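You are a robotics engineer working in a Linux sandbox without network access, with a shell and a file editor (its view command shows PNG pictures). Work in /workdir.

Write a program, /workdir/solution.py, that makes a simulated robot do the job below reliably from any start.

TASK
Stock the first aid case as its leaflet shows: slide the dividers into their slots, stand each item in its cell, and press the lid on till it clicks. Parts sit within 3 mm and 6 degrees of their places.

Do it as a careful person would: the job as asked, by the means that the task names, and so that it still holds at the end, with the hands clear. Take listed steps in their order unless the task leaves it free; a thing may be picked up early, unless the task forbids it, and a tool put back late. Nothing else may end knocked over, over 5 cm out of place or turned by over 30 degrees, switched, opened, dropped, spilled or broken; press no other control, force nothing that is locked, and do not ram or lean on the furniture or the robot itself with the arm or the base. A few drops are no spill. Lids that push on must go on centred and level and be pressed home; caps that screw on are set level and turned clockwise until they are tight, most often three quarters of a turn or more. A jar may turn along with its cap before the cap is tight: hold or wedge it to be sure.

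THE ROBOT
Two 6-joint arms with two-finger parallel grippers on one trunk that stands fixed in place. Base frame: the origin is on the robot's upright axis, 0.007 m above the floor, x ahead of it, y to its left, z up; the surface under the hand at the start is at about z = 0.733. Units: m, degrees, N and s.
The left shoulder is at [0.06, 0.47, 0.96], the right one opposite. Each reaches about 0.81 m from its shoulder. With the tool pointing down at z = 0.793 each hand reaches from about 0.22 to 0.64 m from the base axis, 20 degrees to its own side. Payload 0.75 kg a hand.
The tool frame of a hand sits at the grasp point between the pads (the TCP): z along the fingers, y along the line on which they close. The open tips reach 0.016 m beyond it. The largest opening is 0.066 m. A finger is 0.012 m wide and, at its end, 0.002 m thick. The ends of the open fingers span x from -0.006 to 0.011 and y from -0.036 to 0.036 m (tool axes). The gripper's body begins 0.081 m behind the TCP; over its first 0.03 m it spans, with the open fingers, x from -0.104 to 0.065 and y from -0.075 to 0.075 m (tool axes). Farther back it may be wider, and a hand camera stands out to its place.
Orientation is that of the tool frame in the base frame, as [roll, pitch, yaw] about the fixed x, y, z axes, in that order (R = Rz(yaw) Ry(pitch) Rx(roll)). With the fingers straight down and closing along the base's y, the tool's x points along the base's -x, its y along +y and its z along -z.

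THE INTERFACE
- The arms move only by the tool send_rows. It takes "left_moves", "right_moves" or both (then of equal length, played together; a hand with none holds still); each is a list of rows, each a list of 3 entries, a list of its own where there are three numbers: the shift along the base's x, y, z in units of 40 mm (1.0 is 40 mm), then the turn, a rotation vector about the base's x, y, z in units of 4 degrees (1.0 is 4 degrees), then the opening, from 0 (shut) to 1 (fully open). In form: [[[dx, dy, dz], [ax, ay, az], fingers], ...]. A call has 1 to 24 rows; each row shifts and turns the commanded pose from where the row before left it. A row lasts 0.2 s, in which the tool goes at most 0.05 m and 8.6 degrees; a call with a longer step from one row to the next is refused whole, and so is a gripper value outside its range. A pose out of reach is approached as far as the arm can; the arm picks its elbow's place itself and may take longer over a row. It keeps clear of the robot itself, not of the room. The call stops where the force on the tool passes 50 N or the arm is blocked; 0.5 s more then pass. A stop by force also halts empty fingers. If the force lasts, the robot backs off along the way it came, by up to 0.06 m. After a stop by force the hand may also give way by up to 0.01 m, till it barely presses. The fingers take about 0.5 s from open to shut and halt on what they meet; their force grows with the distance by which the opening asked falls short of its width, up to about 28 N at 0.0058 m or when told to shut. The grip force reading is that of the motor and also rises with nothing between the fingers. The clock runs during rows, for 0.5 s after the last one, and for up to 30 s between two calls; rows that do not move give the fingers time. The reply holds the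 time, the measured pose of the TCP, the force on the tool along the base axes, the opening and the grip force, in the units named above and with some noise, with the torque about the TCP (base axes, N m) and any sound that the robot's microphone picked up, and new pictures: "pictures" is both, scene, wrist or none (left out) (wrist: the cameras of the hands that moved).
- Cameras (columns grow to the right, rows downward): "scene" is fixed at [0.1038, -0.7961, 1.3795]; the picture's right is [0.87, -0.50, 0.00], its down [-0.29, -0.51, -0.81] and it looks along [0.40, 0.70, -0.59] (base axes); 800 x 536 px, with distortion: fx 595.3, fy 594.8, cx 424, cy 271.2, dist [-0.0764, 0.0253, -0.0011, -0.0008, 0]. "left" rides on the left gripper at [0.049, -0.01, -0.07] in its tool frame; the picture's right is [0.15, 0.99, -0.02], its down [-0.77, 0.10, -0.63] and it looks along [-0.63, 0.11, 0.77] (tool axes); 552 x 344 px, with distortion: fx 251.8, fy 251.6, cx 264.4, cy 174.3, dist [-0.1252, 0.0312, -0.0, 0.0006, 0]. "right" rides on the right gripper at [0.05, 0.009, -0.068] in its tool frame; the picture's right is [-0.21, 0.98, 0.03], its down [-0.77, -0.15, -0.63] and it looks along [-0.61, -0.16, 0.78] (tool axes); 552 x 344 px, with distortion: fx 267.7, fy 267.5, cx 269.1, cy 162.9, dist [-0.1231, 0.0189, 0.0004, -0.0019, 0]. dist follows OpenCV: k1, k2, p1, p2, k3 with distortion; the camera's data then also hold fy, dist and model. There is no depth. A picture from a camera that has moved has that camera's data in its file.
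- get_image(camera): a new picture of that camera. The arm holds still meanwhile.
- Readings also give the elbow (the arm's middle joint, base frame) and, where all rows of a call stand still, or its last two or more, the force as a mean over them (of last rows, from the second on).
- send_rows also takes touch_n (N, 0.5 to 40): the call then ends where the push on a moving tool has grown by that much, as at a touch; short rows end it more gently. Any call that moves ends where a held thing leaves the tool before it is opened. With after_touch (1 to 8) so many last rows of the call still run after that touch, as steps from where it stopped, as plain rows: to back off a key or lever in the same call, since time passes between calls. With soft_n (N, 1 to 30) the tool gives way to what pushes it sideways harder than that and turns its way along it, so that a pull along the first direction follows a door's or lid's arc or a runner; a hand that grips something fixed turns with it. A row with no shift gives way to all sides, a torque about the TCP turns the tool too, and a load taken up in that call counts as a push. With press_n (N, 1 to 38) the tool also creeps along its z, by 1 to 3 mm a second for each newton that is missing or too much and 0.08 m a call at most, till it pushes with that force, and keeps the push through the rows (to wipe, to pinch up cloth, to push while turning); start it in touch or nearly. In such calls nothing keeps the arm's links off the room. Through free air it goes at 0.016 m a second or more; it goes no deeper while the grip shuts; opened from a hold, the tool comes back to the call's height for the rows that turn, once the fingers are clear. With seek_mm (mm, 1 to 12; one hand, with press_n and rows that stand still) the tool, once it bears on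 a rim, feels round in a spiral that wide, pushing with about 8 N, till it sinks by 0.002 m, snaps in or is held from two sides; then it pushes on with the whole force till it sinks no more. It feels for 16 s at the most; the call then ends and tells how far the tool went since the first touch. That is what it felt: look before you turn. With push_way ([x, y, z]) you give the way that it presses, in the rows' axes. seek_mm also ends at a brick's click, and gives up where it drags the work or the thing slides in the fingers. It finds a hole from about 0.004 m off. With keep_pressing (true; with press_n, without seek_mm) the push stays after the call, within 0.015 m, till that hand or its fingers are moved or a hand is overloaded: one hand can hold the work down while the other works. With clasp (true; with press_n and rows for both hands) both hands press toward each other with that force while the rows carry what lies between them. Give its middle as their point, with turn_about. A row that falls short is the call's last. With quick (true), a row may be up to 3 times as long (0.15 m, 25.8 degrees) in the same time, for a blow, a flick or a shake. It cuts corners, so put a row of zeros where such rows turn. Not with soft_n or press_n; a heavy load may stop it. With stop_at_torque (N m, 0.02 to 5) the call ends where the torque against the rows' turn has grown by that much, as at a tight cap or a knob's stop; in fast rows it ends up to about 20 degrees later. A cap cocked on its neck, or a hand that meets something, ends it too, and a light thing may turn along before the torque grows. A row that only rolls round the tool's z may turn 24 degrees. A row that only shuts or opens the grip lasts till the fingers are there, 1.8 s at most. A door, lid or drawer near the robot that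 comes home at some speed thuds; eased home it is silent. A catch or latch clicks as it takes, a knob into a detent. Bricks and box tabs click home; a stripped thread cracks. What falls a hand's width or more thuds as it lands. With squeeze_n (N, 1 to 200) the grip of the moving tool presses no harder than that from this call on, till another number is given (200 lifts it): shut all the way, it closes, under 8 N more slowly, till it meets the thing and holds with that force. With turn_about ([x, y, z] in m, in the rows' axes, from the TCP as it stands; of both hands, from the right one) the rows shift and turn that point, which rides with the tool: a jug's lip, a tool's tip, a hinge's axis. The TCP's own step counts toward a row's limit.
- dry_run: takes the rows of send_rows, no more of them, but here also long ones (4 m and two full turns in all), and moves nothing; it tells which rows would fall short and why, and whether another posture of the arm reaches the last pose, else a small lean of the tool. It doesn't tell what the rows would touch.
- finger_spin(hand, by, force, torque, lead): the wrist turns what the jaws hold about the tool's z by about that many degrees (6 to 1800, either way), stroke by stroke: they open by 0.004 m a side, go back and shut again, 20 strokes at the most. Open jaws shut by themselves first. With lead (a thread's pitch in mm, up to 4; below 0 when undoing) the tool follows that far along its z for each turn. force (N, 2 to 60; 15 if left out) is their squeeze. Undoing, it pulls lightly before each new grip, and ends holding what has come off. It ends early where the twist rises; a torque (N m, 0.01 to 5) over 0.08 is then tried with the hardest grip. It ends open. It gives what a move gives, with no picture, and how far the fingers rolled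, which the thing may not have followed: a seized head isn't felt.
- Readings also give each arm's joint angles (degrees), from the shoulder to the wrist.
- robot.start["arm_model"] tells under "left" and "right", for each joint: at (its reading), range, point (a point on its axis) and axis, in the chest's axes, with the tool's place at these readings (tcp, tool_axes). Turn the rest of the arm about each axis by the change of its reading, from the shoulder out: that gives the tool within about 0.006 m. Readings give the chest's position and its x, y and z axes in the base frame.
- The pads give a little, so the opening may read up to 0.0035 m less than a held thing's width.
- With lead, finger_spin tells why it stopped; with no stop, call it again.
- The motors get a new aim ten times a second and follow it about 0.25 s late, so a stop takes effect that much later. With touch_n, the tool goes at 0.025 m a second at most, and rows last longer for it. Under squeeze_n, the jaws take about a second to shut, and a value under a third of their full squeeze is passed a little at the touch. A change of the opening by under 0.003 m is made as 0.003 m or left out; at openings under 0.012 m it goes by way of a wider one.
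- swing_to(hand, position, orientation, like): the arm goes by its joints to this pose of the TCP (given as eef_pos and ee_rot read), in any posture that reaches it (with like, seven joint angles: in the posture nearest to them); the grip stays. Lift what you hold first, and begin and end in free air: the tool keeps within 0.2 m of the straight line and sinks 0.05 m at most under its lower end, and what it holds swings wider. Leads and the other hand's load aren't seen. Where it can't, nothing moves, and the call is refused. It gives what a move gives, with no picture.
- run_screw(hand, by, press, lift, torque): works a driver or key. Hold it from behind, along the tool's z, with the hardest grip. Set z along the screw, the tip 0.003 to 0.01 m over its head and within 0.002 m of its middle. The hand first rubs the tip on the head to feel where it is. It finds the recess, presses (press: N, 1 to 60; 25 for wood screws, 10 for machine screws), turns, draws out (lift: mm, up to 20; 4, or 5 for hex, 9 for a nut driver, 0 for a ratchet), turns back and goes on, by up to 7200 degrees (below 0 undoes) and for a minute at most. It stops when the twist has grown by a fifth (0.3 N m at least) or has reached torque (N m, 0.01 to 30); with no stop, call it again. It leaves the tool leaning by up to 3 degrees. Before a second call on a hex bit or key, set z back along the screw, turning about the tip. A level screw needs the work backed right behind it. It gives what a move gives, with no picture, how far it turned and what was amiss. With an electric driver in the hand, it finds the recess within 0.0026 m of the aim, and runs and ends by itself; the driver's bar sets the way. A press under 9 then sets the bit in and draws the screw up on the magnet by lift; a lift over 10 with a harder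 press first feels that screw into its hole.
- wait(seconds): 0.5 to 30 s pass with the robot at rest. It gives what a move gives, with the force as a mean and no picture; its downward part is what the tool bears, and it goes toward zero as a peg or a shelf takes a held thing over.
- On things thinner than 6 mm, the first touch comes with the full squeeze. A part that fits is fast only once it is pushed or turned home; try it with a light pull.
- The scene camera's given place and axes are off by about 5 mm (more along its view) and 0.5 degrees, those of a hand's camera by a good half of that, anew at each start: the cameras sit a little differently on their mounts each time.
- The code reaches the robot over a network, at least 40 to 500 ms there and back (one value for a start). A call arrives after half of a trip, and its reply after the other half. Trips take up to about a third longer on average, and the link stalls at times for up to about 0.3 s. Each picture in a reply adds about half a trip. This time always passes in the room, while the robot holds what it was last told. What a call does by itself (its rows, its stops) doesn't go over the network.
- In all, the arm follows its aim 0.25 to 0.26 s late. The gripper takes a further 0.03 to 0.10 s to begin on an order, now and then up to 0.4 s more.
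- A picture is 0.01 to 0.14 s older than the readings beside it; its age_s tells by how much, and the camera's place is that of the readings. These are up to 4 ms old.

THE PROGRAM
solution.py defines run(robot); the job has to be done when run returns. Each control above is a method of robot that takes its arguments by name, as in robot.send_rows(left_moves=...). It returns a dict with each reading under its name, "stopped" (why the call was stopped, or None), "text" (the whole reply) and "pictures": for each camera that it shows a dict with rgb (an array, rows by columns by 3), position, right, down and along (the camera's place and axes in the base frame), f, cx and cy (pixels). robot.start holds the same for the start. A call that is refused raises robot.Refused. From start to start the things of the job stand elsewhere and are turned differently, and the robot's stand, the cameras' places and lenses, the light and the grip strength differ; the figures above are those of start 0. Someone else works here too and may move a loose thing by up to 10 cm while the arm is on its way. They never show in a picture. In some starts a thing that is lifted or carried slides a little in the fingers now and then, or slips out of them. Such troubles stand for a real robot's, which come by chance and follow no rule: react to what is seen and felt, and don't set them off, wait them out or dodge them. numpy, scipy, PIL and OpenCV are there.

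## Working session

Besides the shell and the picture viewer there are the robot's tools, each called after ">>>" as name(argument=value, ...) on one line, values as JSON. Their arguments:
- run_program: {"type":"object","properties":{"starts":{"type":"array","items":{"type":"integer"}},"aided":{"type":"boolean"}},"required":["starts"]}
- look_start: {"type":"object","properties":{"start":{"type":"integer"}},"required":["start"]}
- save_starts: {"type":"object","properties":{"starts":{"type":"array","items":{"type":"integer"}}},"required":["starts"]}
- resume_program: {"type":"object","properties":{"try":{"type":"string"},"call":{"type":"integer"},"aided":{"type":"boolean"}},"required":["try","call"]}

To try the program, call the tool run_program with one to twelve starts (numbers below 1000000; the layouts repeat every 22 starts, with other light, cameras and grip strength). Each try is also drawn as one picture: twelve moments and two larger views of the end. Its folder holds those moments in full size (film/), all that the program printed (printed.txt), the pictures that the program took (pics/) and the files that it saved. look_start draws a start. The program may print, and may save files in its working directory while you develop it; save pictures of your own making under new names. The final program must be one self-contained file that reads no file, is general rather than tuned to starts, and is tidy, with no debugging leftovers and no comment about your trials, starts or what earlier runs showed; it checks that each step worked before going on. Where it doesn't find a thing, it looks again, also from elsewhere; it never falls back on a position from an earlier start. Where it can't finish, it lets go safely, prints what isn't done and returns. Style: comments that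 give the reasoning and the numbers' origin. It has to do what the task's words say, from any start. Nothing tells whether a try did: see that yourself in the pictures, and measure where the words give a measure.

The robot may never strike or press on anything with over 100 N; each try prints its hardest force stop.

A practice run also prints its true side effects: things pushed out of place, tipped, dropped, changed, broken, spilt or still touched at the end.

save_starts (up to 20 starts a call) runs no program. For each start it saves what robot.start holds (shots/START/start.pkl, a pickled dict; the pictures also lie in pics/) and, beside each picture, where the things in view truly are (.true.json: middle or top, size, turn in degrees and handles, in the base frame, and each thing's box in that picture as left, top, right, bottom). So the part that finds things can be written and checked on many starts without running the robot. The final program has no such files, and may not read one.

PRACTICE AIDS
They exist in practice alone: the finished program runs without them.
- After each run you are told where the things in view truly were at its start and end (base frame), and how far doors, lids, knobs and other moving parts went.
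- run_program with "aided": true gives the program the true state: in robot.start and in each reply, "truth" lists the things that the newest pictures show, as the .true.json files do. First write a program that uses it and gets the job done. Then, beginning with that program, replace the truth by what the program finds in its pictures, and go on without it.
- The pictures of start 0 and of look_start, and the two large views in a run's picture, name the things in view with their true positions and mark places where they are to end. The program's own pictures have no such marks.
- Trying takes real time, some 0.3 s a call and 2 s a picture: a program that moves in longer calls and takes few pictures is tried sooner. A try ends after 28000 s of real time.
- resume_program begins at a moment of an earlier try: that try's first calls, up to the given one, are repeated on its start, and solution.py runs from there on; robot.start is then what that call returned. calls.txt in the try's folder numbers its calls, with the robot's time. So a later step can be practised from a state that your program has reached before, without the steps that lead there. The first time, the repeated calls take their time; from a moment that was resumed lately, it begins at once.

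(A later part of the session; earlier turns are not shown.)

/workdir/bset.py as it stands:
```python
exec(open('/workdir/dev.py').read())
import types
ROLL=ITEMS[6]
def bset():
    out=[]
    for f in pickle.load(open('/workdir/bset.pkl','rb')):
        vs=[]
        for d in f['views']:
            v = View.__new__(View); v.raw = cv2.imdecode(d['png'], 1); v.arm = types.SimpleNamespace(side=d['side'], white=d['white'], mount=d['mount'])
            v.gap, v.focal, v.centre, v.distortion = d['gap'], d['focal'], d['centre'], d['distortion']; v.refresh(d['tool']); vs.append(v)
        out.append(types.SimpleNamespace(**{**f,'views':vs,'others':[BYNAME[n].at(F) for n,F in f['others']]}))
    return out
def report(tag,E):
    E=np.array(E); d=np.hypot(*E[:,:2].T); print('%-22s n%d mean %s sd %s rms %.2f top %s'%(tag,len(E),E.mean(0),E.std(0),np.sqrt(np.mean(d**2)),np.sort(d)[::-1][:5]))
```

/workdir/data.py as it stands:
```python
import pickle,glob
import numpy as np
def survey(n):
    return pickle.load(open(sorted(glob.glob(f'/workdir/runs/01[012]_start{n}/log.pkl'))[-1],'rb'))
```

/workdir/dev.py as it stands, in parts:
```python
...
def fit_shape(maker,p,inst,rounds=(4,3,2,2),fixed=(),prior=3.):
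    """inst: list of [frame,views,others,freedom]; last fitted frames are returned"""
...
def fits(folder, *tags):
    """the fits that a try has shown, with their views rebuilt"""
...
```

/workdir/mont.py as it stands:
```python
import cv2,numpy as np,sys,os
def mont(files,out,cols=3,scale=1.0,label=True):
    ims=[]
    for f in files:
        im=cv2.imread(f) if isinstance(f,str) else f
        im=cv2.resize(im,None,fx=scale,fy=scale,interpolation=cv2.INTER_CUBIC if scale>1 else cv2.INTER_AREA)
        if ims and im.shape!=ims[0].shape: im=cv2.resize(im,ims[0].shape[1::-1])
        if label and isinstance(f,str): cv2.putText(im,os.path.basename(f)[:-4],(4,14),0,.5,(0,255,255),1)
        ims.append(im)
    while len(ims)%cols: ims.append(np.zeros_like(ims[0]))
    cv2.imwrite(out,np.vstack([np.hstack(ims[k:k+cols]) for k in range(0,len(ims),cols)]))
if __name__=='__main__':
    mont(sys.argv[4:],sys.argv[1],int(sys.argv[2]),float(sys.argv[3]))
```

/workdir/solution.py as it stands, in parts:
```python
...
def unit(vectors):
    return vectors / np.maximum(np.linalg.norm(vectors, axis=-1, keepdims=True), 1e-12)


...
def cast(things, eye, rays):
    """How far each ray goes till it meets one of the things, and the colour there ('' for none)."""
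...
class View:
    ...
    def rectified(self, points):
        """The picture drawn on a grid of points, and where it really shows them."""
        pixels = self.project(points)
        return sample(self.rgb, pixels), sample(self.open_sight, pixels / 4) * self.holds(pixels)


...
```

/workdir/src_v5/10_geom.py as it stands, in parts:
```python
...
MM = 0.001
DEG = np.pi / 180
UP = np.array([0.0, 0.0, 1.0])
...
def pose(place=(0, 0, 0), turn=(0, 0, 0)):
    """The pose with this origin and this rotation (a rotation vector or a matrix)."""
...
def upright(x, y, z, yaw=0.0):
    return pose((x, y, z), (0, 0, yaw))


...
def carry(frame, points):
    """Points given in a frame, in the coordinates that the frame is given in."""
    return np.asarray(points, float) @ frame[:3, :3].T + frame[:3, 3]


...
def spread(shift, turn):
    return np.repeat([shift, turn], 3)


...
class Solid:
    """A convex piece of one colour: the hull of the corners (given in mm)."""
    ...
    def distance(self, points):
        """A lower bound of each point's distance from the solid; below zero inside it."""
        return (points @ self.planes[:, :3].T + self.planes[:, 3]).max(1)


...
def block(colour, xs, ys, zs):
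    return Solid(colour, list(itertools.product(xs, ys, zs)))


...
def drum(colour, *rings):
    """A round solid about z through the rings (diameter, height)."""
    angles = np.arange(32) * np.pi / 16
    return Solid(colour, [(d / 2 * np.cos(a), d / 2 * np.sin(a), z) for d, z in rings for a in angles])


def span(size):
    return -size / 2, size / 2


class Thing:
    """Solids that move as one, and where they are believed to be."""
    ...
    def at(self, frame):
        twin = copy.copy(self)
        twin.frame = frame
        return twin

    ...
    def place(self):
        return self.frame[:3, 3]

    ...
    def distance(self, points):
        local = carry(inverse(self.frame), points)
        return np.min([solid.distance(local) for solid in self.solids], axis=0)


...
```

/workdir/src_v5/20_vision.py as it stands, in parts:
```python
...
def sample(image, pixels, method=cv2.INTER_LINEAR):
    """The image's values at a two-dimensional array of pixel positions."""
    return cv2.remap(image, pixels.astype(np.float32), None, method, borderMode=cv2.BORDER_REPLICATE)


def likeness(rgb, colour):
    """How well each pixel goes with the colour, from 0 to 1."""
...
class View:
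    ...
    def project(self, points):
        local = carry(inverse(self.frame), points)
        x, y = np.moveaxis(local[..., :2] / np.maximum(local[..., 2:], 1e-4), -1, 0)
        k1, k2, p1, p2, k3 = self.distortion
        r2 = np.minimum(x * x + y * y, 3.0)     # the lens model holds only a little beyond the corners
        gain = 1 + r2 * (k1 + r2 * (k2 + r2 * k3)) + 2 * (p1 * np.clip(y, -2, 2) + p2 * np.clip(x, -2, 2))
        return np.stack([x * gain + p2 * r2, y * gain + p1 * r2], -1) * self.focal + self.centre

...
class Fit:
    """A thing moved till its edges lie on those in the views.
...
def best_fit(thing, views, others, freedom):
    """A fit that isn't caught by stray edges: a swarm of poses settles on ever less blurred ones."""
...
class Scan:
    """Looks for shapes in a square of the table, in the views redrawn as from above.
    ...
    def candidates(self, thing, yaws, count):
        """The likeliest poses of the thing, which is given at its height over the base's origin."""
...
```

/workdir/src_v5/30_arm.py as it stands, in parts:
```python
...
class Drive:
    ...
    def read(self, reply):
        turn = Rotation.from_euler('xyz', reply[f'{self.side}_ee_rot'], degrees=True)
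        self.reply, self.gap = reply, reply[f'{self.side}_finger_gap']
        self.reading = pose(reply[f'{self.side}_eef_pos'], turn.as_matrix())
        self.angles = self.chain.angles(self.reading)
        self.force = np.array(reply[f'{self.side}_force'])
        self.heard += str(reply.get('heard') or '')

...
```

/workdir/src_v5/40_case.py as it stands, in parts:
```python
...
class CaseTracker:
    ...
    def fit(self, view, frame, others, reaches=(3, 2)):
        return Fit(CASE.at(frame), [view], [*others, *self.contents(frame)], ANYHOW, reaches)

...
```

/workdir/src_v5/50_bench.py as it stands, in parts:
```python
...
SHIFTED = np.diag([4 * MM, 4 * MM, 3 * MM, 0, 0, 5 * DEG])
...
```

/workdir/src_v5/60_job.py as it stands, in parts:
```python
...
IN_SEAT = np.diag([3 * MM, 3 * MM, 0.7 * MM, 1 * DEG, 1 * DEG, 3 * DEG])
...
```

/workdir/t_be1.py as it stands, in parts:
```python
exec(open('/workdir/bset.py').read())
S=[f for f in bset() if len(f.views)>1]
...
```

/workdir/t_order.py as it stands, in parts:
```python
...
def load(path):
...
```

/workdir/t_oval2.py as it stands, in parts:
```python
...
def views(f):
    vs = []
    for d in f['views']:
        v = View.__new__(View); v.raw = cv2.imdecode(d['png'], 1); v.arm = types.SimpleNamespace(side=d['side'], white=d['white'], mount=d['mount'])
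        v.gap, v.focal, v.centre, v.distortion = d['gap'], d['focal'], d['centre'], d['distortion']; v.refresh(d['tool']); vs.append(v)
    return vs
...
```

View /workdir/m.jpg

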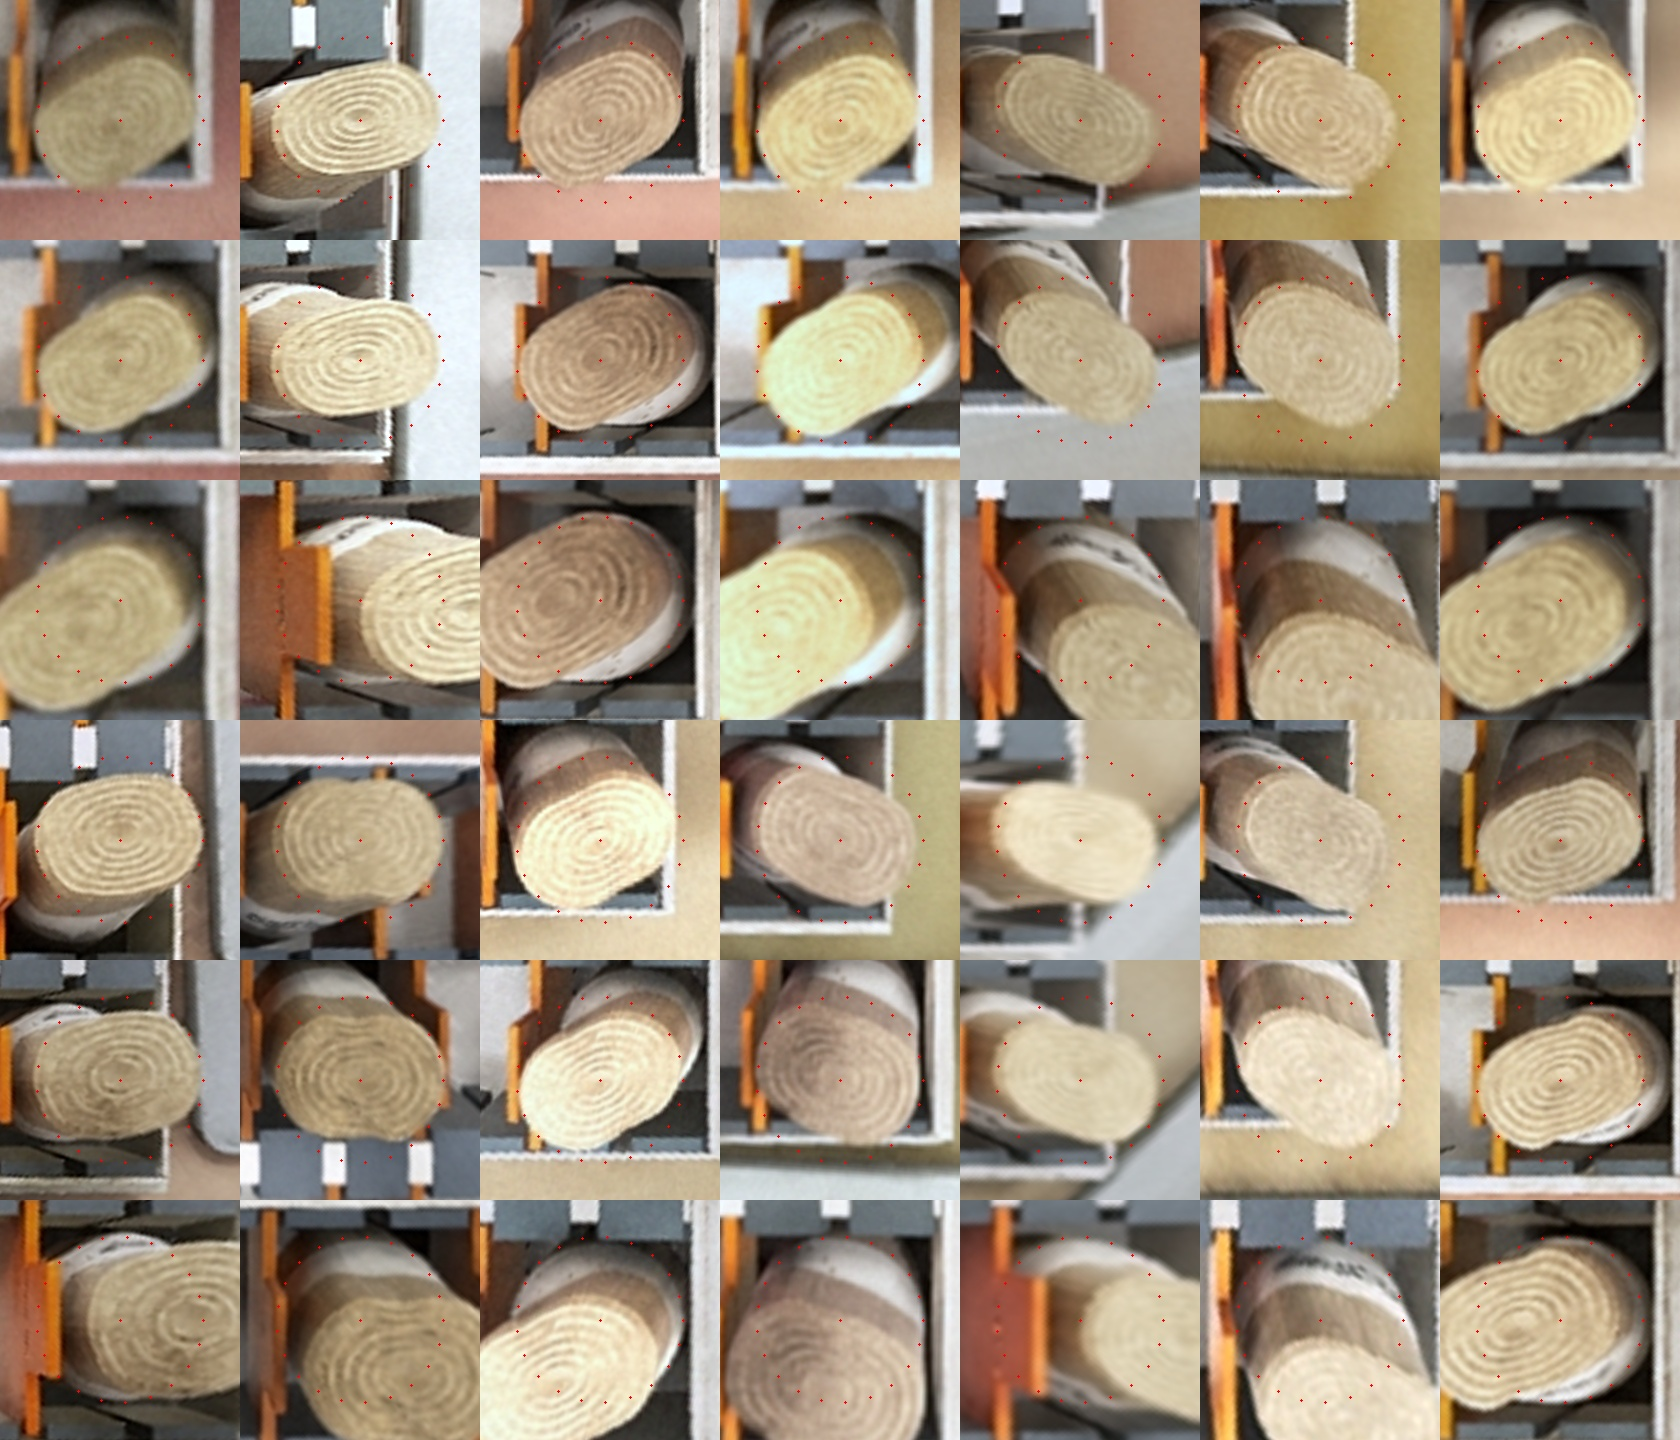

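```bash
cd /workdir && sed -n 1,244p src/10_geom.py | grep -n "class Thing" ; sed -n '/^def drum/,/^def cast/p' src/10_geom.py; cat > t_be2.py <<'E'
exec(open('/workdir/bset.py').read())
from multiprocessing import Pool
S=[f for f in bset() if len(f.views)>1]
def oval(w,l,low=42):
    ends = drum('beige', (w, low), (w, 54)).corners / MM
    top = np.r_[ends - ((l-w)/2, 0, 0), ends + ((l-w)/2, 0, 0)]
    foot = np.r_[top[top[:, 2] < low+.5], drum('beige', (41.6, 0), (41.6, 10)).corners / MM]
    return Thing('elastic bandage',[Solid('beige', top), Solid('hidden', foot)])
SZ=[(w,l) for w in (26,28,30,32,34,36) for l in (38.5,40.5,42.5)]
OV=[oval(*s) for s in SZ]
def one(i):
    f=S[i]; out=[]
    for o in OV:
        g=o.at(f.guess); fit=best_fit(g,f.views,f.others,IN_SEAT)
        out.append(np.r_[f.true-fit.thing.middle/MM,fit.merit,fit.support,f.true[:2]-carry(fit.thing.frame,[0,0,.054])[:2]/MM])
    return out
with Pool(2) as p: R=np.array(p.map(one,range(len(S))))
pickle.dump((R,SZ,[(f.folder,f.call,len(f.others)<12,len(f.views)) for f in S]),open('be2.pkl','wb'))
E
time python3 t_be2.py 2>&1 | tail -5; cat > t_be3.py <<'E'
exec(open('/workdir/bset.py').read())
R,SZ,N=pickle.load(open('be2.pkl','rb')); first=np.array([n[2] for n in N])
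for tag,m in (('first',first),('late',~first)):
    r=R[m]; report(tag+' single',r[:,SZ.index((30,40.5)),:3])
    for T in (1e-4,.01,.02,.04,.08):
        w=np.exp((r[...,3]-r[...,3].max(1,keepdims=True))/T); w/=w.sum(1,keepdims=True)
        report(tag+' T%g'%T,(r[...,:3]*w[...,None]).sum(1))
        if T==.02: report(tag+' top T%g'%T,(r[...,5:7]*w[...,None]).sum(1))
    print(collections.Counter(SZ[k] for k in r[...,3].argmax(1)).most_common())
E
python3 t_be3.py
```

```text
191:class Thing:
def drum(colour, *rings):
    """A round solid about z through the rings (diameter, height)."""
    angles = np.arange(32) * np.pi / 16
    return Solid(colour, [(d / 2 * np.cos(a), d / 2 * np.sin(a), z) for d, z in rings for a in angles])


def span(size):
    return -size / 2, size / 2


class Thing:
    """Solids that move as one, and where they are believed to be."""

    def __init__(self, name, solids, frame=None):
        self.name, self.solids, self.frame = name, tuple(solids), frame
        self.corners = np.concatenate([solid.corners for solid in solids])
        self.edge_ends = np.concatenate([solid.edge_ends for solid in solids])
        self.edge_faces = np.concatenate([solid.edge_faces for solid in solids])
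        self.size = np.ptp(self.corners, axis=0)
        self.colour = solids[0].colour
        self.sign = self        # the shape by which it is spotted from above

    def at(self, frame):
        twin = copy.copy(self)
        twin.frame = frame
        return twin

    @property
    def place(self):
        return self.frame[:3, 3]

    @property
    def middle(self):
        return carry(self.frame, self.corners.min(0) + self.size / 2)

    @property
    def inner_points(self):
        """Points spread through the parts that have the thing's main colour."""
        points = self.corners.min(0) + self.size * np.random.default_rng(0).random((1500, 3))
        inside = [solid.distance(points) < 0 for solid in self.solids if solid.colour == self.colour]
        return carry(self.frame, points[np.any(inside, 0)])

    def outline(self, eye):
        """The ends of the edges that can show from the eye: silhouettes and creases."""
        normals = self.edge_faces[..., :3]
        facing = normals @ carry(inverse(self.frame), eye) + self.edge_faces[..., 3] > 0
        sharp = np.sum(normals[:, 0] * normals[:, 1], 1) < 0.6
        return carry(self.frame, self.edge_ends[(facing[:, 0] != facing[:, 1]) | (facing[:, 0] & sharp)])

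    def distance(self, points):
        local = carry(inverse(self.frame), points)
        return np.min([solid.distance(local) for solid in self.solids], axis=0)


def cast(things, eye, rays):
first single           n87 mean [ 0.02 -0.02  0.69] sd [0.76 0.78 0.93] rms 1.09 top [3.28 2.45 2.42 2.19 2.16]
first T0.0001          n87 mean [ 0.22 -0.04  0.5 ] sd [0.7  0.67 0.76] rms 1.00 top [2.94 2.57 2.44 1.68 1.58]
first T0.01            n87 mean [ 0.22 -0.04  0.51] sd [0.63 0.66 0.67] rms 0.94 top [2.47 2.44 2.35 1.74 1.37]
first T0.02            n87 mean [ 0.21 -0.04  0.48] sd [0.6  0.65 0.63] rms 0.91 top [2.33 2.26 2.17 1.93 1.41]
first top T0.02        n87 mean [ 0.24 -0.05] sd [0.6  0.66] rms 0.93 top [2.35 1.7  1.61 1.59 1.58]
first T0.04            n87 mean [ 0.19 -0.04  0.45] sd [0.59 0.65 0.6 ] rms 0.90 top [2.31 2.25 2.16 1.96 1.48]
first T0.08            n87 mean [ 0.17 -0.04  0.45] sd [0.62 0.67 0.6 ] rms 0.93 top [2.59 2.3  2.2  1.99 1.63]
[((30, 42.5), 17), ((26, 40.5), 15), ((28, 42.5), 14), ((28, 40.5), 13), ((26, 42.5), 9), ((26, 38.5), 6), ((30, 40.5), 5), ((28, 38.5), 4), ((32, 42.5), 2), ((32, 38.5), 1), ((32, 40.5), 1)]
late single            n73 mean [ 0.27 -0.19  0.14] sd [0.61 0.74 0.73] rms 1.01 top [3.12 2.11 1.71 1.58 1.49]
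late T0.0001           n73 mean [ 0.45 -0.12  0.21] sd [0.64 0.63 0.51] rms 1.01 top [2.15 2.04 1.63 1.54 1.51]
late T0.01             n73 mean [ 0.44 -0.12  0.19] sd [0.6  0.63 0.52] rms 0.98 top [2.13 2.02 1.54 1.48 1.48]
late T0.02             n73 mean [ 0.41 -0.12  0.18] sd [0.58 0.62 0.5 ] rms 0.95 top [2.12 1.8  1.56 1.44 1.43]
late top T0.02         n73 mean [ 0.42 -0.18] sd [0.64 0.67] rms 1.03 top [2.22 1.74 1.72 1.65 1.62]
late T0.04             n73 mean [ 0.34 -0.12  0.17] sd [0.57 0.65 0.49] rms 0.94 top [2.05 1.74 1.65 1.42 1.41]
late T0.08             n73 mean [ 0.27 -0.15  0.16] sd [0.58 0.74 0.5 ] rms 0.99 top [2.03 1.88 1.59 1.54 1.49]
[((28, 42.5), 18), ((28, 40.5), 15), ((30, 42.5), 11), ((26, 40.5), 11), ((32, 40.5), 8), ((30, 40.5), 5), ((26, 42.5), 2), ((34, 40.5), 1), ((30, 38.5), 1), ((28, 38.5), 1)]
real	1m35.818s
user	3m4.151s
sys	0m1.054s
```

```bash
cd /workdir && cp be2.pkl be2_a.pkl; python3 - <<'E'
import pickle,numpy as np
np.set_printoptions(precision=1,suppress=True)
R,SZ,N=pickle.load(open('be2_a.pkl','rb'))
w=np.exp((R[...,3]-R[...,3].max(1,keepdims=True))/.03); w/=w.sum(1,keepdims=True); E=(R[...,:3]*w[...,None]).sum(1)
for i in np.argsort(-np.hypot(*E[:,:2].T))[:10]: print(i,N[i],E[i],SZ[R[i,:,3].argmax()],'%.2f'%R[i,:,3].max())
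E
sed -i 's/^SZ=.*/SZ=[(w,l,low) for low in (42,52) for w in (24,27,30,33) for l in (39.5,42.5)]/' t_be2.py; python3 t_be2.py 2>&1 | tail -5; cat > t_be3.py <<'E'
exec(open('/workdir/bset.py').read())
R,SZ,N=pickle.load(open('be2.pkl','rb')); first=np.array([n[2] for n in N])
for low in (42,52):
  for tag,m in (('first',first),('late',~first)):
    r=R[m][:,[s[2]==low for s in SZ]]
    for T in (1e-4,.03):
        w=np.exp((r[...,3]-r[...,3].max(1,keepdims=True))/T); w/=w.sum(1,keepdims=True)
        report(tag+' low%d T%g'%(low,T),(r[...,:3]*w[...,None]).sum(1))
E
python3 t_be3.py
```

```text
7 ('046_start150', 326, True, 3) [ 1.5  1.8 -0.2] (32, 38.5) 0.23
49 ('051_start179', 335, True, 3) [-1.5 -1.6 -0.2] (26, 42.5) 0.58
50 ('051_start179', 614, False, 2) [-1.3 -1.7 -2.3] (26, 42.5) 0.48
47 ('051_start179', 301, True, 3) [-1.1 -1.8  0.2] (26, 40.5) 0.55
48 ('051_start179', 319, True, 3) [-1.3 -1.5  0.4] (26, 42.5) 0.58
54 ('051_start180', 613, False, 2) [ 1.7  0.4 -0.8] (28, 42.5) 0.61
58 ('051_start207', 609, False, 2) [ 0.6 -1.5  0.4] (26, 40.5) 0.64
129 ('056_start303', 474, False, 2) [0.6 1.3 0.7] (28, 42.5) 0.63
46 ('049_start189', 443, False, 2) [ 1.1 -0.8 -0.2] (28, 42.5) 0.51
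11 ('047_start150', 430, True, 2) [-0.7 -1.2 -1. ] (30, 42.5) 0.45
first low42 T0.0001    n87 mean [ 0.24 -0.05  0.58] sd [0.76 0.81 0.82] rms 1.14 top [3.1  2.71 2.57 2.43 2.25]
first low42 T0.03      n87 mean [ 0.22 -0.04  0.49] sd [0.66 0.72 0.66] rms 1.00 top [2.79 2.61 2.55 2.49 1.5 ]
late low42 T0.0001     n73 mean [0.44 0.02 0.18] sd [0.86 0.75 0.49] rms 1.22 top [5.3  2.1  2.06 2.02 1.84]
late low42 T0.03       n73 mean [ 0.4  -0.07  0.17] sd [0.63 0.65 0.49] rms 0.99 top [2.14 1.84 1.72 1.67 1.63]
first low52 T0.0001    n87 mean [ 0.26 -0.01  0.78] sd [0.72 0.74 0.7 ] rms 1.07 top [2.9  2.46 2.05 1.88 1.82]
first low52 T0.03      n87 mean [ 0.29 -0.04  0.66] sd [0.6  0.69 0.59] rms 0.96 top [3.06 2.24 2.15 1.93 1.68]
late low52 T0.0001     n73 mean [ 0.27 -0.05  0.2 ] sd [0.94 0.86 0.53] rms 1.30 top [3.85 2.93 2.52 2.37 2.18]
late low52 T0.03       n73 mean [ 0.41 -0.06  0.13] sd [0.81 0.74 0.47] rms 1.17 top [3.38 2.62 2.25 2.16 2.06]
```

```bash
cd /workdir; cat > t_jolt2.py <<'E'
import pickle,sys,glob,re,numpy as np
from scipy.spatial.transform import Rotation
np.set_printoptions(precision=3,suppress=True,linewidth=200)
rows=[];names=[]
for f in sorted(sum((glob.glob(f'runs/{p}*/replies.pkl') for p in sys.argv[1:]),[])):
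    s,R=pickle.load(open(f,'rb'))
    if s['t']>1: continue
    kind=None
    def D(k): return np.array([t['centre'] for t in R[k-1][2].get('truth',[]) if 'divider' in t['name']]).reshape(-1,3)*1000
    for l in open(f.replace('replies.pkl','log.txt')):
        w=l.split()
        if len(w)<2: continue
        if w[1]=='take': kind=w[2]; side=w[3]; z=float(l.split('tip [')[1].split(']')[0].split()[2])
        if w[1]=='centre': k0=int(w[0])
        if w[1]=='gap' and kind=='divider':
            kind=None; k1=int(w[0]); a=R[k0-1][2]; M=Rotation.from_euler('xyz',a[side+'_ee_rot'],degrees=True).as_matrix(); p=np.array(a[side+'_eef_pos'])*1000
            P=[D(k) for k in (k0,k0+2,k1,k1+2)]
            if len({len(x) for x in P})>1 or len(P[0])<2: continue
            A=P[0]; i=np.linalg.norm(A-p,axis=1).argmin(); o=(np.abs(A[:,2]-A[i,2])<.5)&(np.arange(len(A))!=i)
            if not o.any(): continue
            rows.append([np.degrees(np.arccos(-M[2,2])),z,o.sum(),*np.minimum(np.abs(np.diff(P,axis=0))[:,o,:2].sum(2),2).sum(1),*A[i]]); names.append((f.split('/')[1],k0))
rows=np.array(rows); pickle.dump((rows,names),open('jolt2.pkl','wb'))
for z in np.unique(rows[:,1]):
  for lo,hi in ((0,8),(8,18),(18,28),(28,38),(38,60)):
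    m=(rows[:,0]>=lo)&(rows[:,0]<hi)&(rows[:,1]==z)
    if m.any(): print('z',z,'lean',lo,hi,'picks',m.sum(),'mean shift at close, firm, lift',rows[m,3:6].sum(0)/rows[m,2].sum())
E
python3 t_jolt2.py 046 047 048 049 051 052 053 054 056 057 058 061 062
```

```text
z 30.0 lean 0 8 picks 110 mean shift at close, firm, lift [0.017 0.003 0.017]
z 30.0 lean 8 18 picks 153 mean shift at close, firm, lift [0.038 0.007 0.036]
z 30.0 lean 18 28 picks 103 mean shift at close, firm, lift [0.044 0.005 0.019]
z 30.0 lean 28 38 picks 71 mean shift at close, firm, lift [0.058 0.005 0.111]
z 30.0 lean 38 60 picks 34 mean shift at close, firm, lift [0.067 0.006 0.033]
z 36.0 lean 0 8 picks 4 mean shift at close, firm, lift [0. 0. 0.]
z 36.0 lean 8 18 picks 1 mean shift at close, firm, lift [0. 0. 0.]
z 36.0 lean 18 28 picks 6 mean shift at close, firm, lift [0. 0. 0.]
z 36.0 lean 28 38 picks 1 mean shift at close, firm, lift [0. 0. 0.]
z 36.0 lean 38 60 picks 11 mean shift at close, firm, lift [0.018 0.    0.055]
z 37.0 lean 8 18 picks 2 mean shift at close, firm, lift [0.  0.  0.4]
```

```bash
cd /workdir && cat > t_hold.py <<'E'
exec(open('/workdir/dev.py').read())
rows,names=pickle.load(open('jolt2.pkl','rb'))
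score=rows[:,3]/(rows[:,2]+1.5); ims=[]
for i in np.argsort(-score)[:20]:
    folder,k0=names[i]; fs=[f for f in fits(folder,'before') if f.call<k0][-2:]
    row=[]
    for f in fs:
        v=f.views[0]; a,b=np.meshgrid(np.arange(-25,25,.3)*MM,np.arange(-40,40,.3)*MM)
        P=carry(f.frame,np.dstack([a,b,a*0+5*MM])); im=np.clip(sample(v.rgb,v.project(P),cv2.INTER_CUBIC),0,255)[...,::-1].astype(np.uint8).copy(); row.append(im)
    im=np.hstack(row); cv2.putText(im,'%s L%.0f %d/%d'%(folder[-3:],rows[i,0],rows[i,3],rows[i,2]),(3,14),0,.5,(255,0,0),1); ims.append(np.pad(im,((2,2),(3,3),(0,0))))
cv2.imwrite('m.jpg',np.vstack([np.hstack(ims[k:k+5]) for k in range(0,20,5)]))
E
python3 t_hold.py 2>&1 | tail -4
```

```text
(no output)
```

View /workdir/m.jpg

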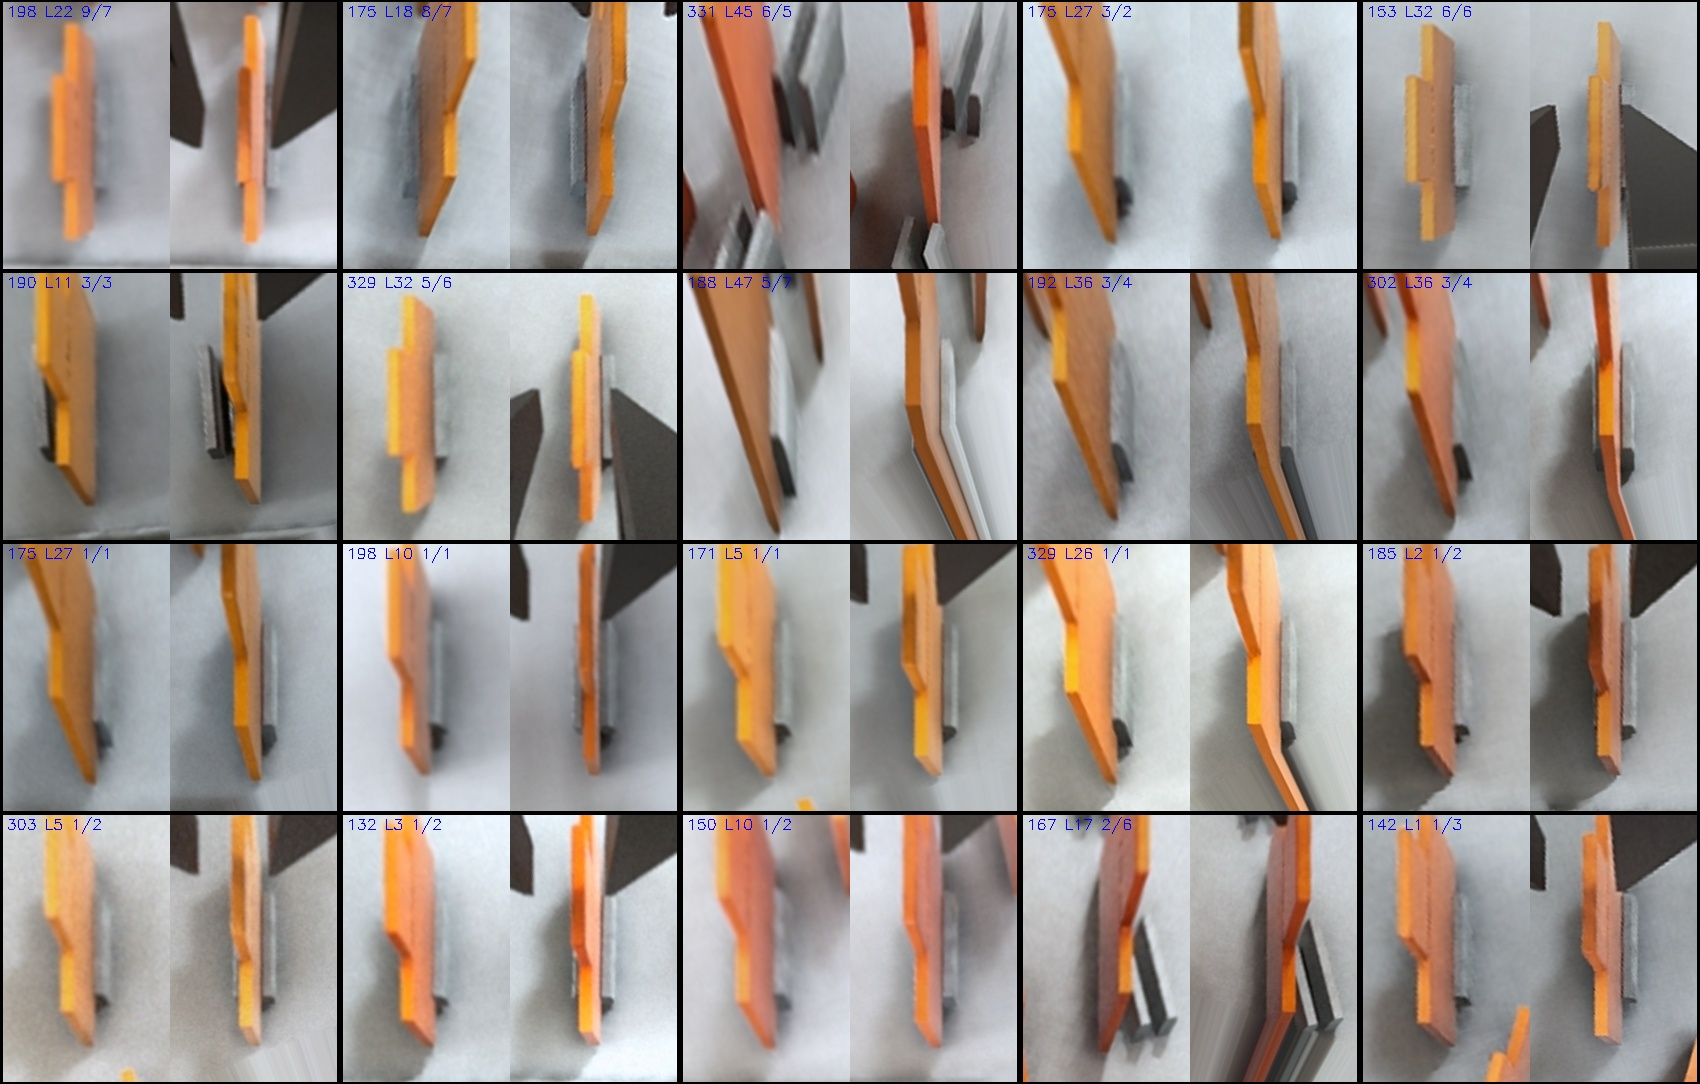

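```bash
cd /workdir; cat > t_hold1.py <<'E'
exec(open('/workdir/dev.py').read())
rows,names=pickle.load(open('jolt2.pkl','rb'))
score=rows[:,3]/(rows[:,2]+1.5); inst=[]
def maker(inner,outer,length,height): return Thing('holder',[block('rib',(s*inner,s*outer),span(length),(0,height)) for s in (-1,1)])
for n,i in enumerate(np.argsort(-score)[:20]):
    if n in (2,5,18): continue
    folder,k0=names[i]
    for f in [f for f in fits(folder,'before') if f.call<k0][-2:]:
        inst.append([f.frame,f.views,[f.thing],np.diag(spread(.4*MM,.5*DEG))])
fit_shape(maker,dict(inner=2,outer=5,length=29,height=7),inst,rounds=(6,4,3,2,2))
E
python3 t_hold1.py 2>&1 | tail -4
```

```text
34 support 0.10 {'inner': 0.57, 'outer': 4.74, 'length': 31.66, 'height': 6.68} [3.   0.08 0.27 0.35]
```

```bash
cd /workdir && cat > t_hold2.py <<'E'
exec(open('/workdir/dev.py').read())
from multiprocessing import Pool
def maker(c): return Thing('holder',[block(c,(s*1.8,s*4.8),span(31.5),(0,7)) for s in (-1,1)])
H=[maker('rib'),maker('grey')]
rows,names=pickle.load(open('jolt2.pkl','rb'))
def one(folder):
    fs=list(fits(folder,'before')); sv=[]
    for f in fits(folder,'divider'):
        if sv and f.call!=sv[0].call: break
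        if f.support>.42: sv.append(f)
    divs=[f.thing for f in sv][:8]; views=sv[0].views; out=[]
    scan=Scan(views,np.mean([d.place for d in divs],0),.2); z=np.median([d.place[2] for d in divs])
    cands=[Fit(g,views,divs,np.diag([2*MM,2*MM,0,0,0,4*DEG]),(3,2)) for g in scan.candidates(H[1].at(pose(z*UP)),np.arange(0,180,5)*DEG,30)]
    for d in divs:
        near=[f for f in fs if f.name=='divider' and np.linalg.norm(f.thing.place-d.place)<.009][:2]
        s=[Fit(h.at(d.frame),views,divs,.05*SHIFTED,(2,)) for h in H]
        c=np.mean([Fit(H[1].at(f.frame),f.views,[f.thing],.1*SHIFTED,(3,2)).support for f in near]) if near else np.nan
        foot=carry(d.frame,np.c_[np.zeros(30),np.linspace(-28,28,30),np.full(30,4)]*MM)
        gaps=sorted((f.thing.distance(foot).min()/MM-1.45,f.support) for f in cands if f.support>.5 and f.count>40)
        j=[i for i,n in enumerate(names) if n[0]==folder and near and 0<n[1]-near[-1].call<18]
        out.append([s[0].support,s[1].support,s[1].count,c,*(gaps[0] if gaps else (99,0)),*(rows[j[0],[3,2]] if j else (0,0))])
    return folder,np.array(out),sorted([f.support for f in cands],reverse=True)[:12]
F=sorted({n[0] for n in names})
with Pool(2) as p: R=p.map(one,F)
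pickle.dump(R,open('hold2.pkl','wb'))
A=np.concatenate([r[1] for r in R]); A=A[~np.isnan(A[:,3])]
for k in (0,1): print(np.histogram2d(A[:,3],A[:,k],[np.arange(0,1.01,.1)]*2)[0].astype(int))
E
time python3 t_hold2.py 2>&1 | tail -24
```

```text
[[ 2  8  3  2  0  0  0  0  0  0]
 [ 3 23 21  8  4  1  0  0  0  0]
 [ 8 48 52 41  5  3  2  0  0  0]
 [ 6 33 65 41 23  2  1  0  0  0]
 [ 3 11 21 24  7  4  5  1  0  0]
 [ 2  3  5  5 18 15  7  3  0  0]
 [ 0  4  1  3  8  5  7  0  0  0]
 [ 0  0  0  0  0  0  1  0  0  0]
 [ 0  0  0  0  0  0  0  0  0  0]
 [ 0  0  0  0  0  0  0  0  0  0]]
[[ 1  4  5  3  2  0  0  0  0  0]
 [ 1  5 20 15 10  8  1  0  0  0]
 [ 3 10 32 55 32 22  4  1  0  0]
 [ 1  4 30 55 50 25  6  0  0  0]
 [ 0  1  9 17 28 13  8  0  0  0]
 [ 0  0  5  5 13 20 14  1  0  0]
 [ 0  1  0  2  7 11  7  0  0  0]
 [ 0  0  0  0  0  0  1  0  0  0]
 [ 0  0  0  0  0  0  0  0  0  0]
 [ 0  0  0  0  0  0  0  0  0  0]]
real	0m53.958s
user	1m40.857s
sys	0m4.003s
```

```bash
cd /workdir && cmp solution.py final_v3.py && cat > t_hold3.py <<'E'
exec(open('/workdir/dev.py').read())
from multiprocessing import Pool
rows,names=pickle.load(open('jolt2.pkl','rb'))
a,b=np.meshgrid(np.arange(-16,16.1,.5)*MM,np.arange(-34,34.1,.5)*MM)
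def patch(v,d,divs,z):
    P=carry(d.frame,np.dstack([a,b,a*0+z*MM])); im,ok=v.rectified(P)
    free=cast(divs,v.eye,unit(P.reshape(-1,3)-v.eye))[0].reshape(a.shape)>np.linalg.norm(P-v.eye,axis=2)
    return np.dstack([np.clip(im,0,255),255*(ok>.5)*free]).astype(np.uint8)
def one(folder):
    fs=list(fits(folder,'before')); sv=[]
    for f in fits(folder,'divider'):
        if sv and f.call!=sv[0].call: break
        if f.support>.42: sv.append(f)
    divs=[f.thing for f in sv][:8]; views=sv[0].views; out=[]
    for d in divs:
        near=[f for f in fs if f.name=='divider' and np.linalg.norm(f.thing.place-d.place)<.009][:2]
        j=[i for i,n in enumerate(names) if n[0]==folder and near and 0<n[1]-near[-1].call<18]
        if len(near)==2: out.append(dict(folder=folder,call=near[0].call,place=d.place,survey=[patch(v,d,divs,5) for v in views],near=[patch(f.views[0],f.thing,[f.thing],5) for f in near],jolt=rows[j[0],[3,2]] if j else (0,0)))
    return out
with Pool(2) as p: R=sum(p.map(one,sorted({n[0] for n in names})),[])
pickle.dump(R,open('hold3.pkl','wb')); print(len(R))
ims=[np.pad(np.hstack([x[...,2::-1] for x in r['survey'][1:]+r['near'][:1]]),((2,2),(4,4),(0,0))) for r in R[3::17][:30]]
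cv2.imwrite('m.jpg',cv2.resize(np.vstack([np.hstack(ims[k:k+5]) for k in range(0,30,5)]),None,fx=1.25,fy=1.25))
E
python3 t_hold3.py 2>&1 | tail -4
```

```text
567
```

View /workdir/m.jpg

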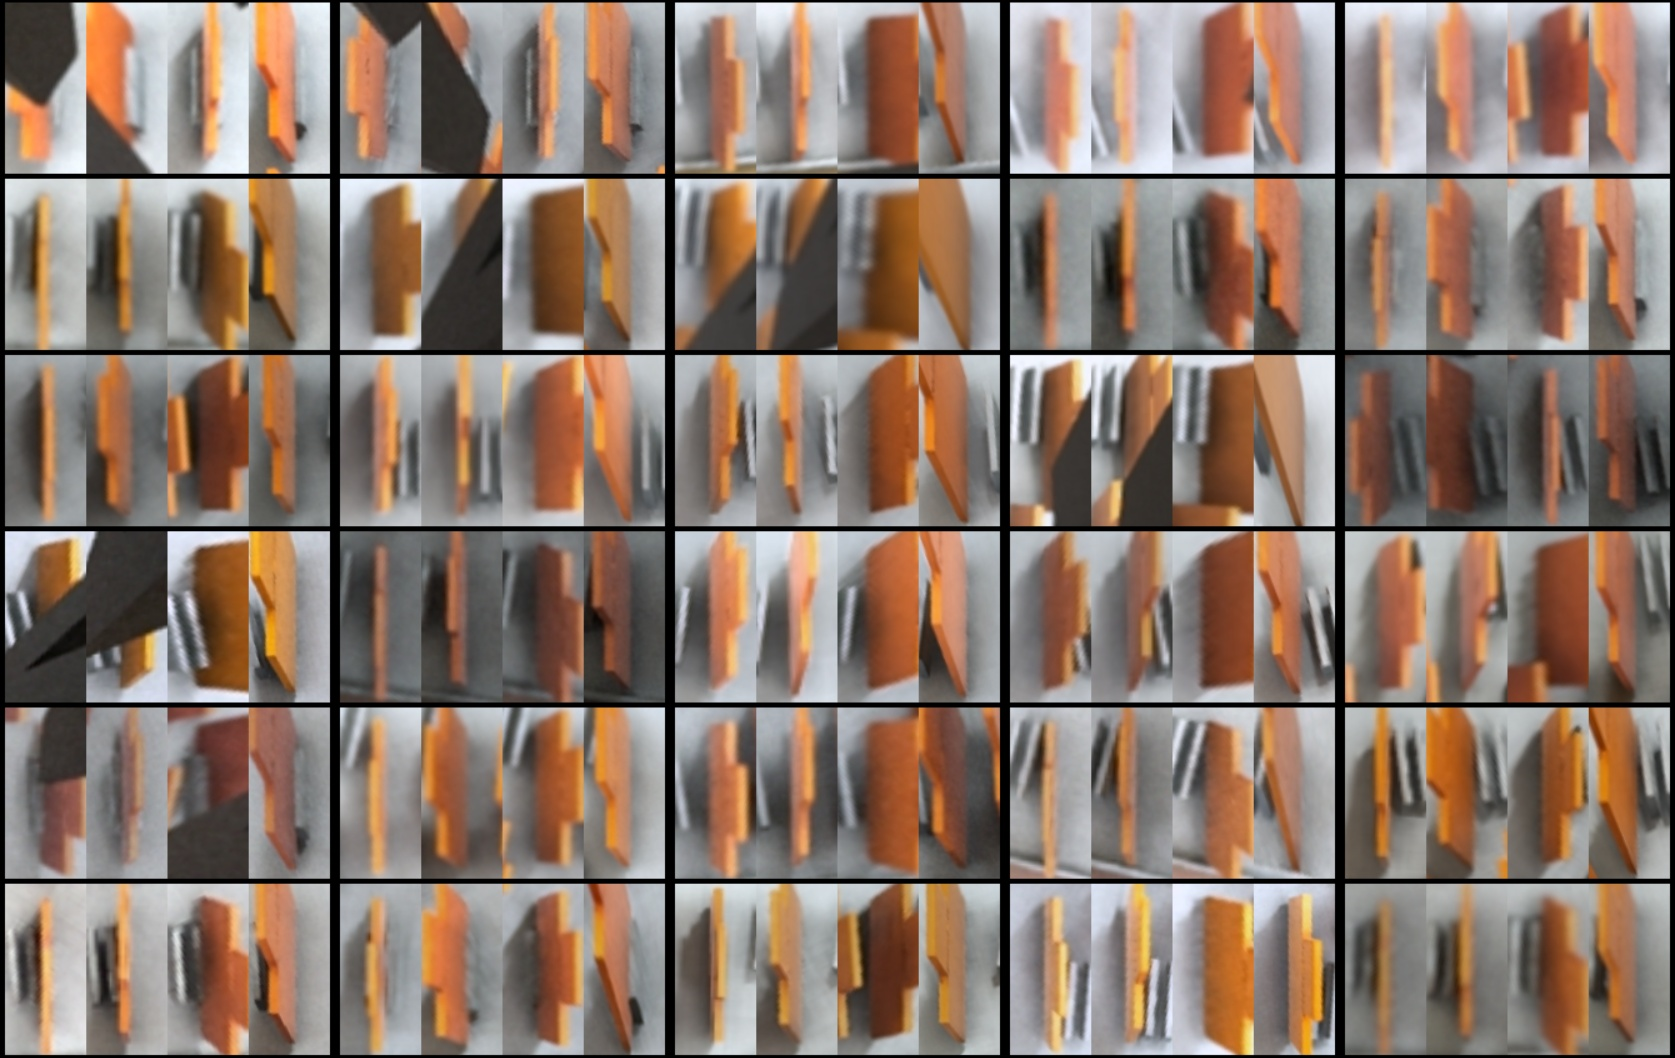

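```bash
cd /workdir && cat > t_hold4.py <<'E'
exec(open('/workdir/dev.py').read())
from multiprocessing import Pool
HOLDER=Thing('holder',[block('white',(s*1.8,s*4.8),span(31.5),(0,7)) for s in (-1,1)])
rows,names=pickle.load(open('jolt2.pkl','rb'))
def slots(views,divs):
    z=np.median([d.place[2] for d in divs]); mid=np.mean([d.place for d in divs],0)
    st=np.arange(-.17,.17,.00075); P=np.dstack([*np.meshgrid(mid[0]+st,mid[1]+st,indexing='ij'),np.full((len(st),)*2,z+.0065)])
    L=[];W=[]
    for v in views:
        im,ok=v.rectified(P); W.append((ok*(likeness(im,'orange')<.1)).astype(np.float32)); L.append(np.log(im.mean(2)+20))
    k=np.arange(-22,23)*.75; X,Y=np.meshgrid(k,k,indexing='ij'); S=[]
    for yaw in np.arange(0,180,5)*DEG:
        u=X*np.cos(yaw)+Y*np.sin(yaw); w=-X*np.sin(yaw)+Y*np.cos(yaw); a=(np.abs(w)<15)*np.exp(-(u/1.2)**2); b=(np.abs(w)<15)*np.exp(-((u-3.3)/1.2)**2)
        tot=0;n=0
        for l,ok in zip(L,W):
            f=lambda im,K: cv2.filter2D(im,-1,(K/K.sum()).astype(np.float32))
            vis=f(ok,a+b+b[::-1,::-1])>.8
            tot=tot+vis*(np.minimum(f(l,b),f(l,b[::-1,::-1]))-f(l,a)); n=n+vis
        S.append(tot/(n+1))
    best,which=np.max(S,0),np.argmax(S,0); pk=sorted(map(tuple,np.argwhere((best==ndimage.maximum_filter(best,21))&(best>0))),key=lambda c:-best[c])[:10]
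    return [(HOLDER.at(upright(*P[c][:2],z,which[c]*5*DEG)),best[c]) for c in pk]
def one(folder):
    fs=list(fits(folder,'before')); sv=[]
    for f in fits(folder,'divider'):
        if sv and f.call!=sv[0].call: break
        if f.support>.42: sv.append(f)
    divs=[f.thing for f in sv][:8]; views=sv[0].views; out=[]; H=slots(views,divs)
    for d in divs:
        near=[f for f in fs if f.name=='divider' and np.linalg.norm(f.thing.place-d.place)<.009][:2]
        foot=carry(d.frame,np.c_[np.zeros(60),np.linspace(-28,28,60),np.full(60,4)]*MM)
        gaps=sorted((h.distance(foot).min()/MM-1.45,s) for h,s in H if s>.06)
        j=[i for i,n in enumerate(names) if n[0]==folder and near and 0<n[1]-near[-1].call<18]
        out.append([*(gaps[0] if gaps else (99,0)),*(rows[j[0],[3,5,2]] if j else (0,0,0))])
    return folder,np.array(out),np.array([s for _,s in H])
with Pool(2) as p: R=p.map(one,sorted({n[0] for n in names}))
print(' '.join('%s:%d'%(f[-3:],(s>.08).sum()) for f,_,s in R))
print(np.histogram(np.concatenate([r[2] for r in R]),np.arange(0,.5,.03))[0])
A=np.concatenate([r[1] for r in R])
for lo,hi in ((-9,-1),(-1,0),(0,1),(1,2),(2,3),(3,6),(6,12),(12,25),(25,999)):
    m=(A[:,0]>=lo)&(A[:,0]<hi); print(lo,hi,m.sum(),A[m,2:].sum(0))
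for f,o,s in R:
    if f[-3:] in('331','190','167'): print(f,o[:,0],o[:,2],s)
E
time python3 t_hold4.py 2>&1 | tail -20
```

```text
132:10 138:10 142:10 144:10 145:10 148:10 150:10 153:10 150:10 160:10 161:10 162:10 163:10 164:10 165:10 166:10 167:10 168:10 169:10 170:10 171:10 172:10 173:10 174:10 175:10 177:10 178:10 181:10 188:10 189:10 179:10 180:10 207:10 209:10 179:10 182:10 183:10 184:10 185:10 186:10 187:10 190:10 191:10 192:10 193:10 194:10 195:10 196:10 176:10 197:10 198:10 199:10 160:10 300:10 301:10 302:10 303:10 304:10 312:10 313:10 314:10 315:10 316:9 323:10 327:10 328:10 329:10 330:10 331:10 332:10 333:10
[  0   0   3  43 101  85  68  60  62  69  65  57  47  22  17   7]
-9 -1 48 [  8.   3. 142.]
-1 0 4 [ 4.  5. 25.]
0 1 23 [  2.   4. 104.]
1 2 36 [  3.   2. 128.]
2 3 37 [  6.   2. 149.]
3 6 89 [  2.   3. 259.]
6 12 182 [ 10.   2. 641.]
12 25 126 [ 16.  35. 415.]
25 999 23 [30. 32. 95.]
048_start167 [10.42  2.04  5.2  12.21  6.49 14.42  6.67 -0.12] [0. 1. 0. 0. 0. 0. 0. 2.] [0.44 0.4  0.39 0.33 0.33 0.29 0.29 0.27 0.17 0.16]
053_start190 [22.23 -0.41  1.96  7.64  4.49  0.75 19.86  2.14] [0. 1. 0. 0. 0. 0. 0. 3.] [0.39 0.37 0.28 0.27 0.22 0.21 0.2  0.19 0.18 0.17]
062_start331 [ 1.37  2.27 -1.24  3.42 20.01  4.67 17.65  8.67] [0. 0. 6. 0. 0. 0. 0. 0.] [0.46 0.45 0.41 0.39 0.39 0.25 0.24 0.19 0.14 0.12]
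real	3m31.964s
user	6m44.415s
sys	0m7.124s
```

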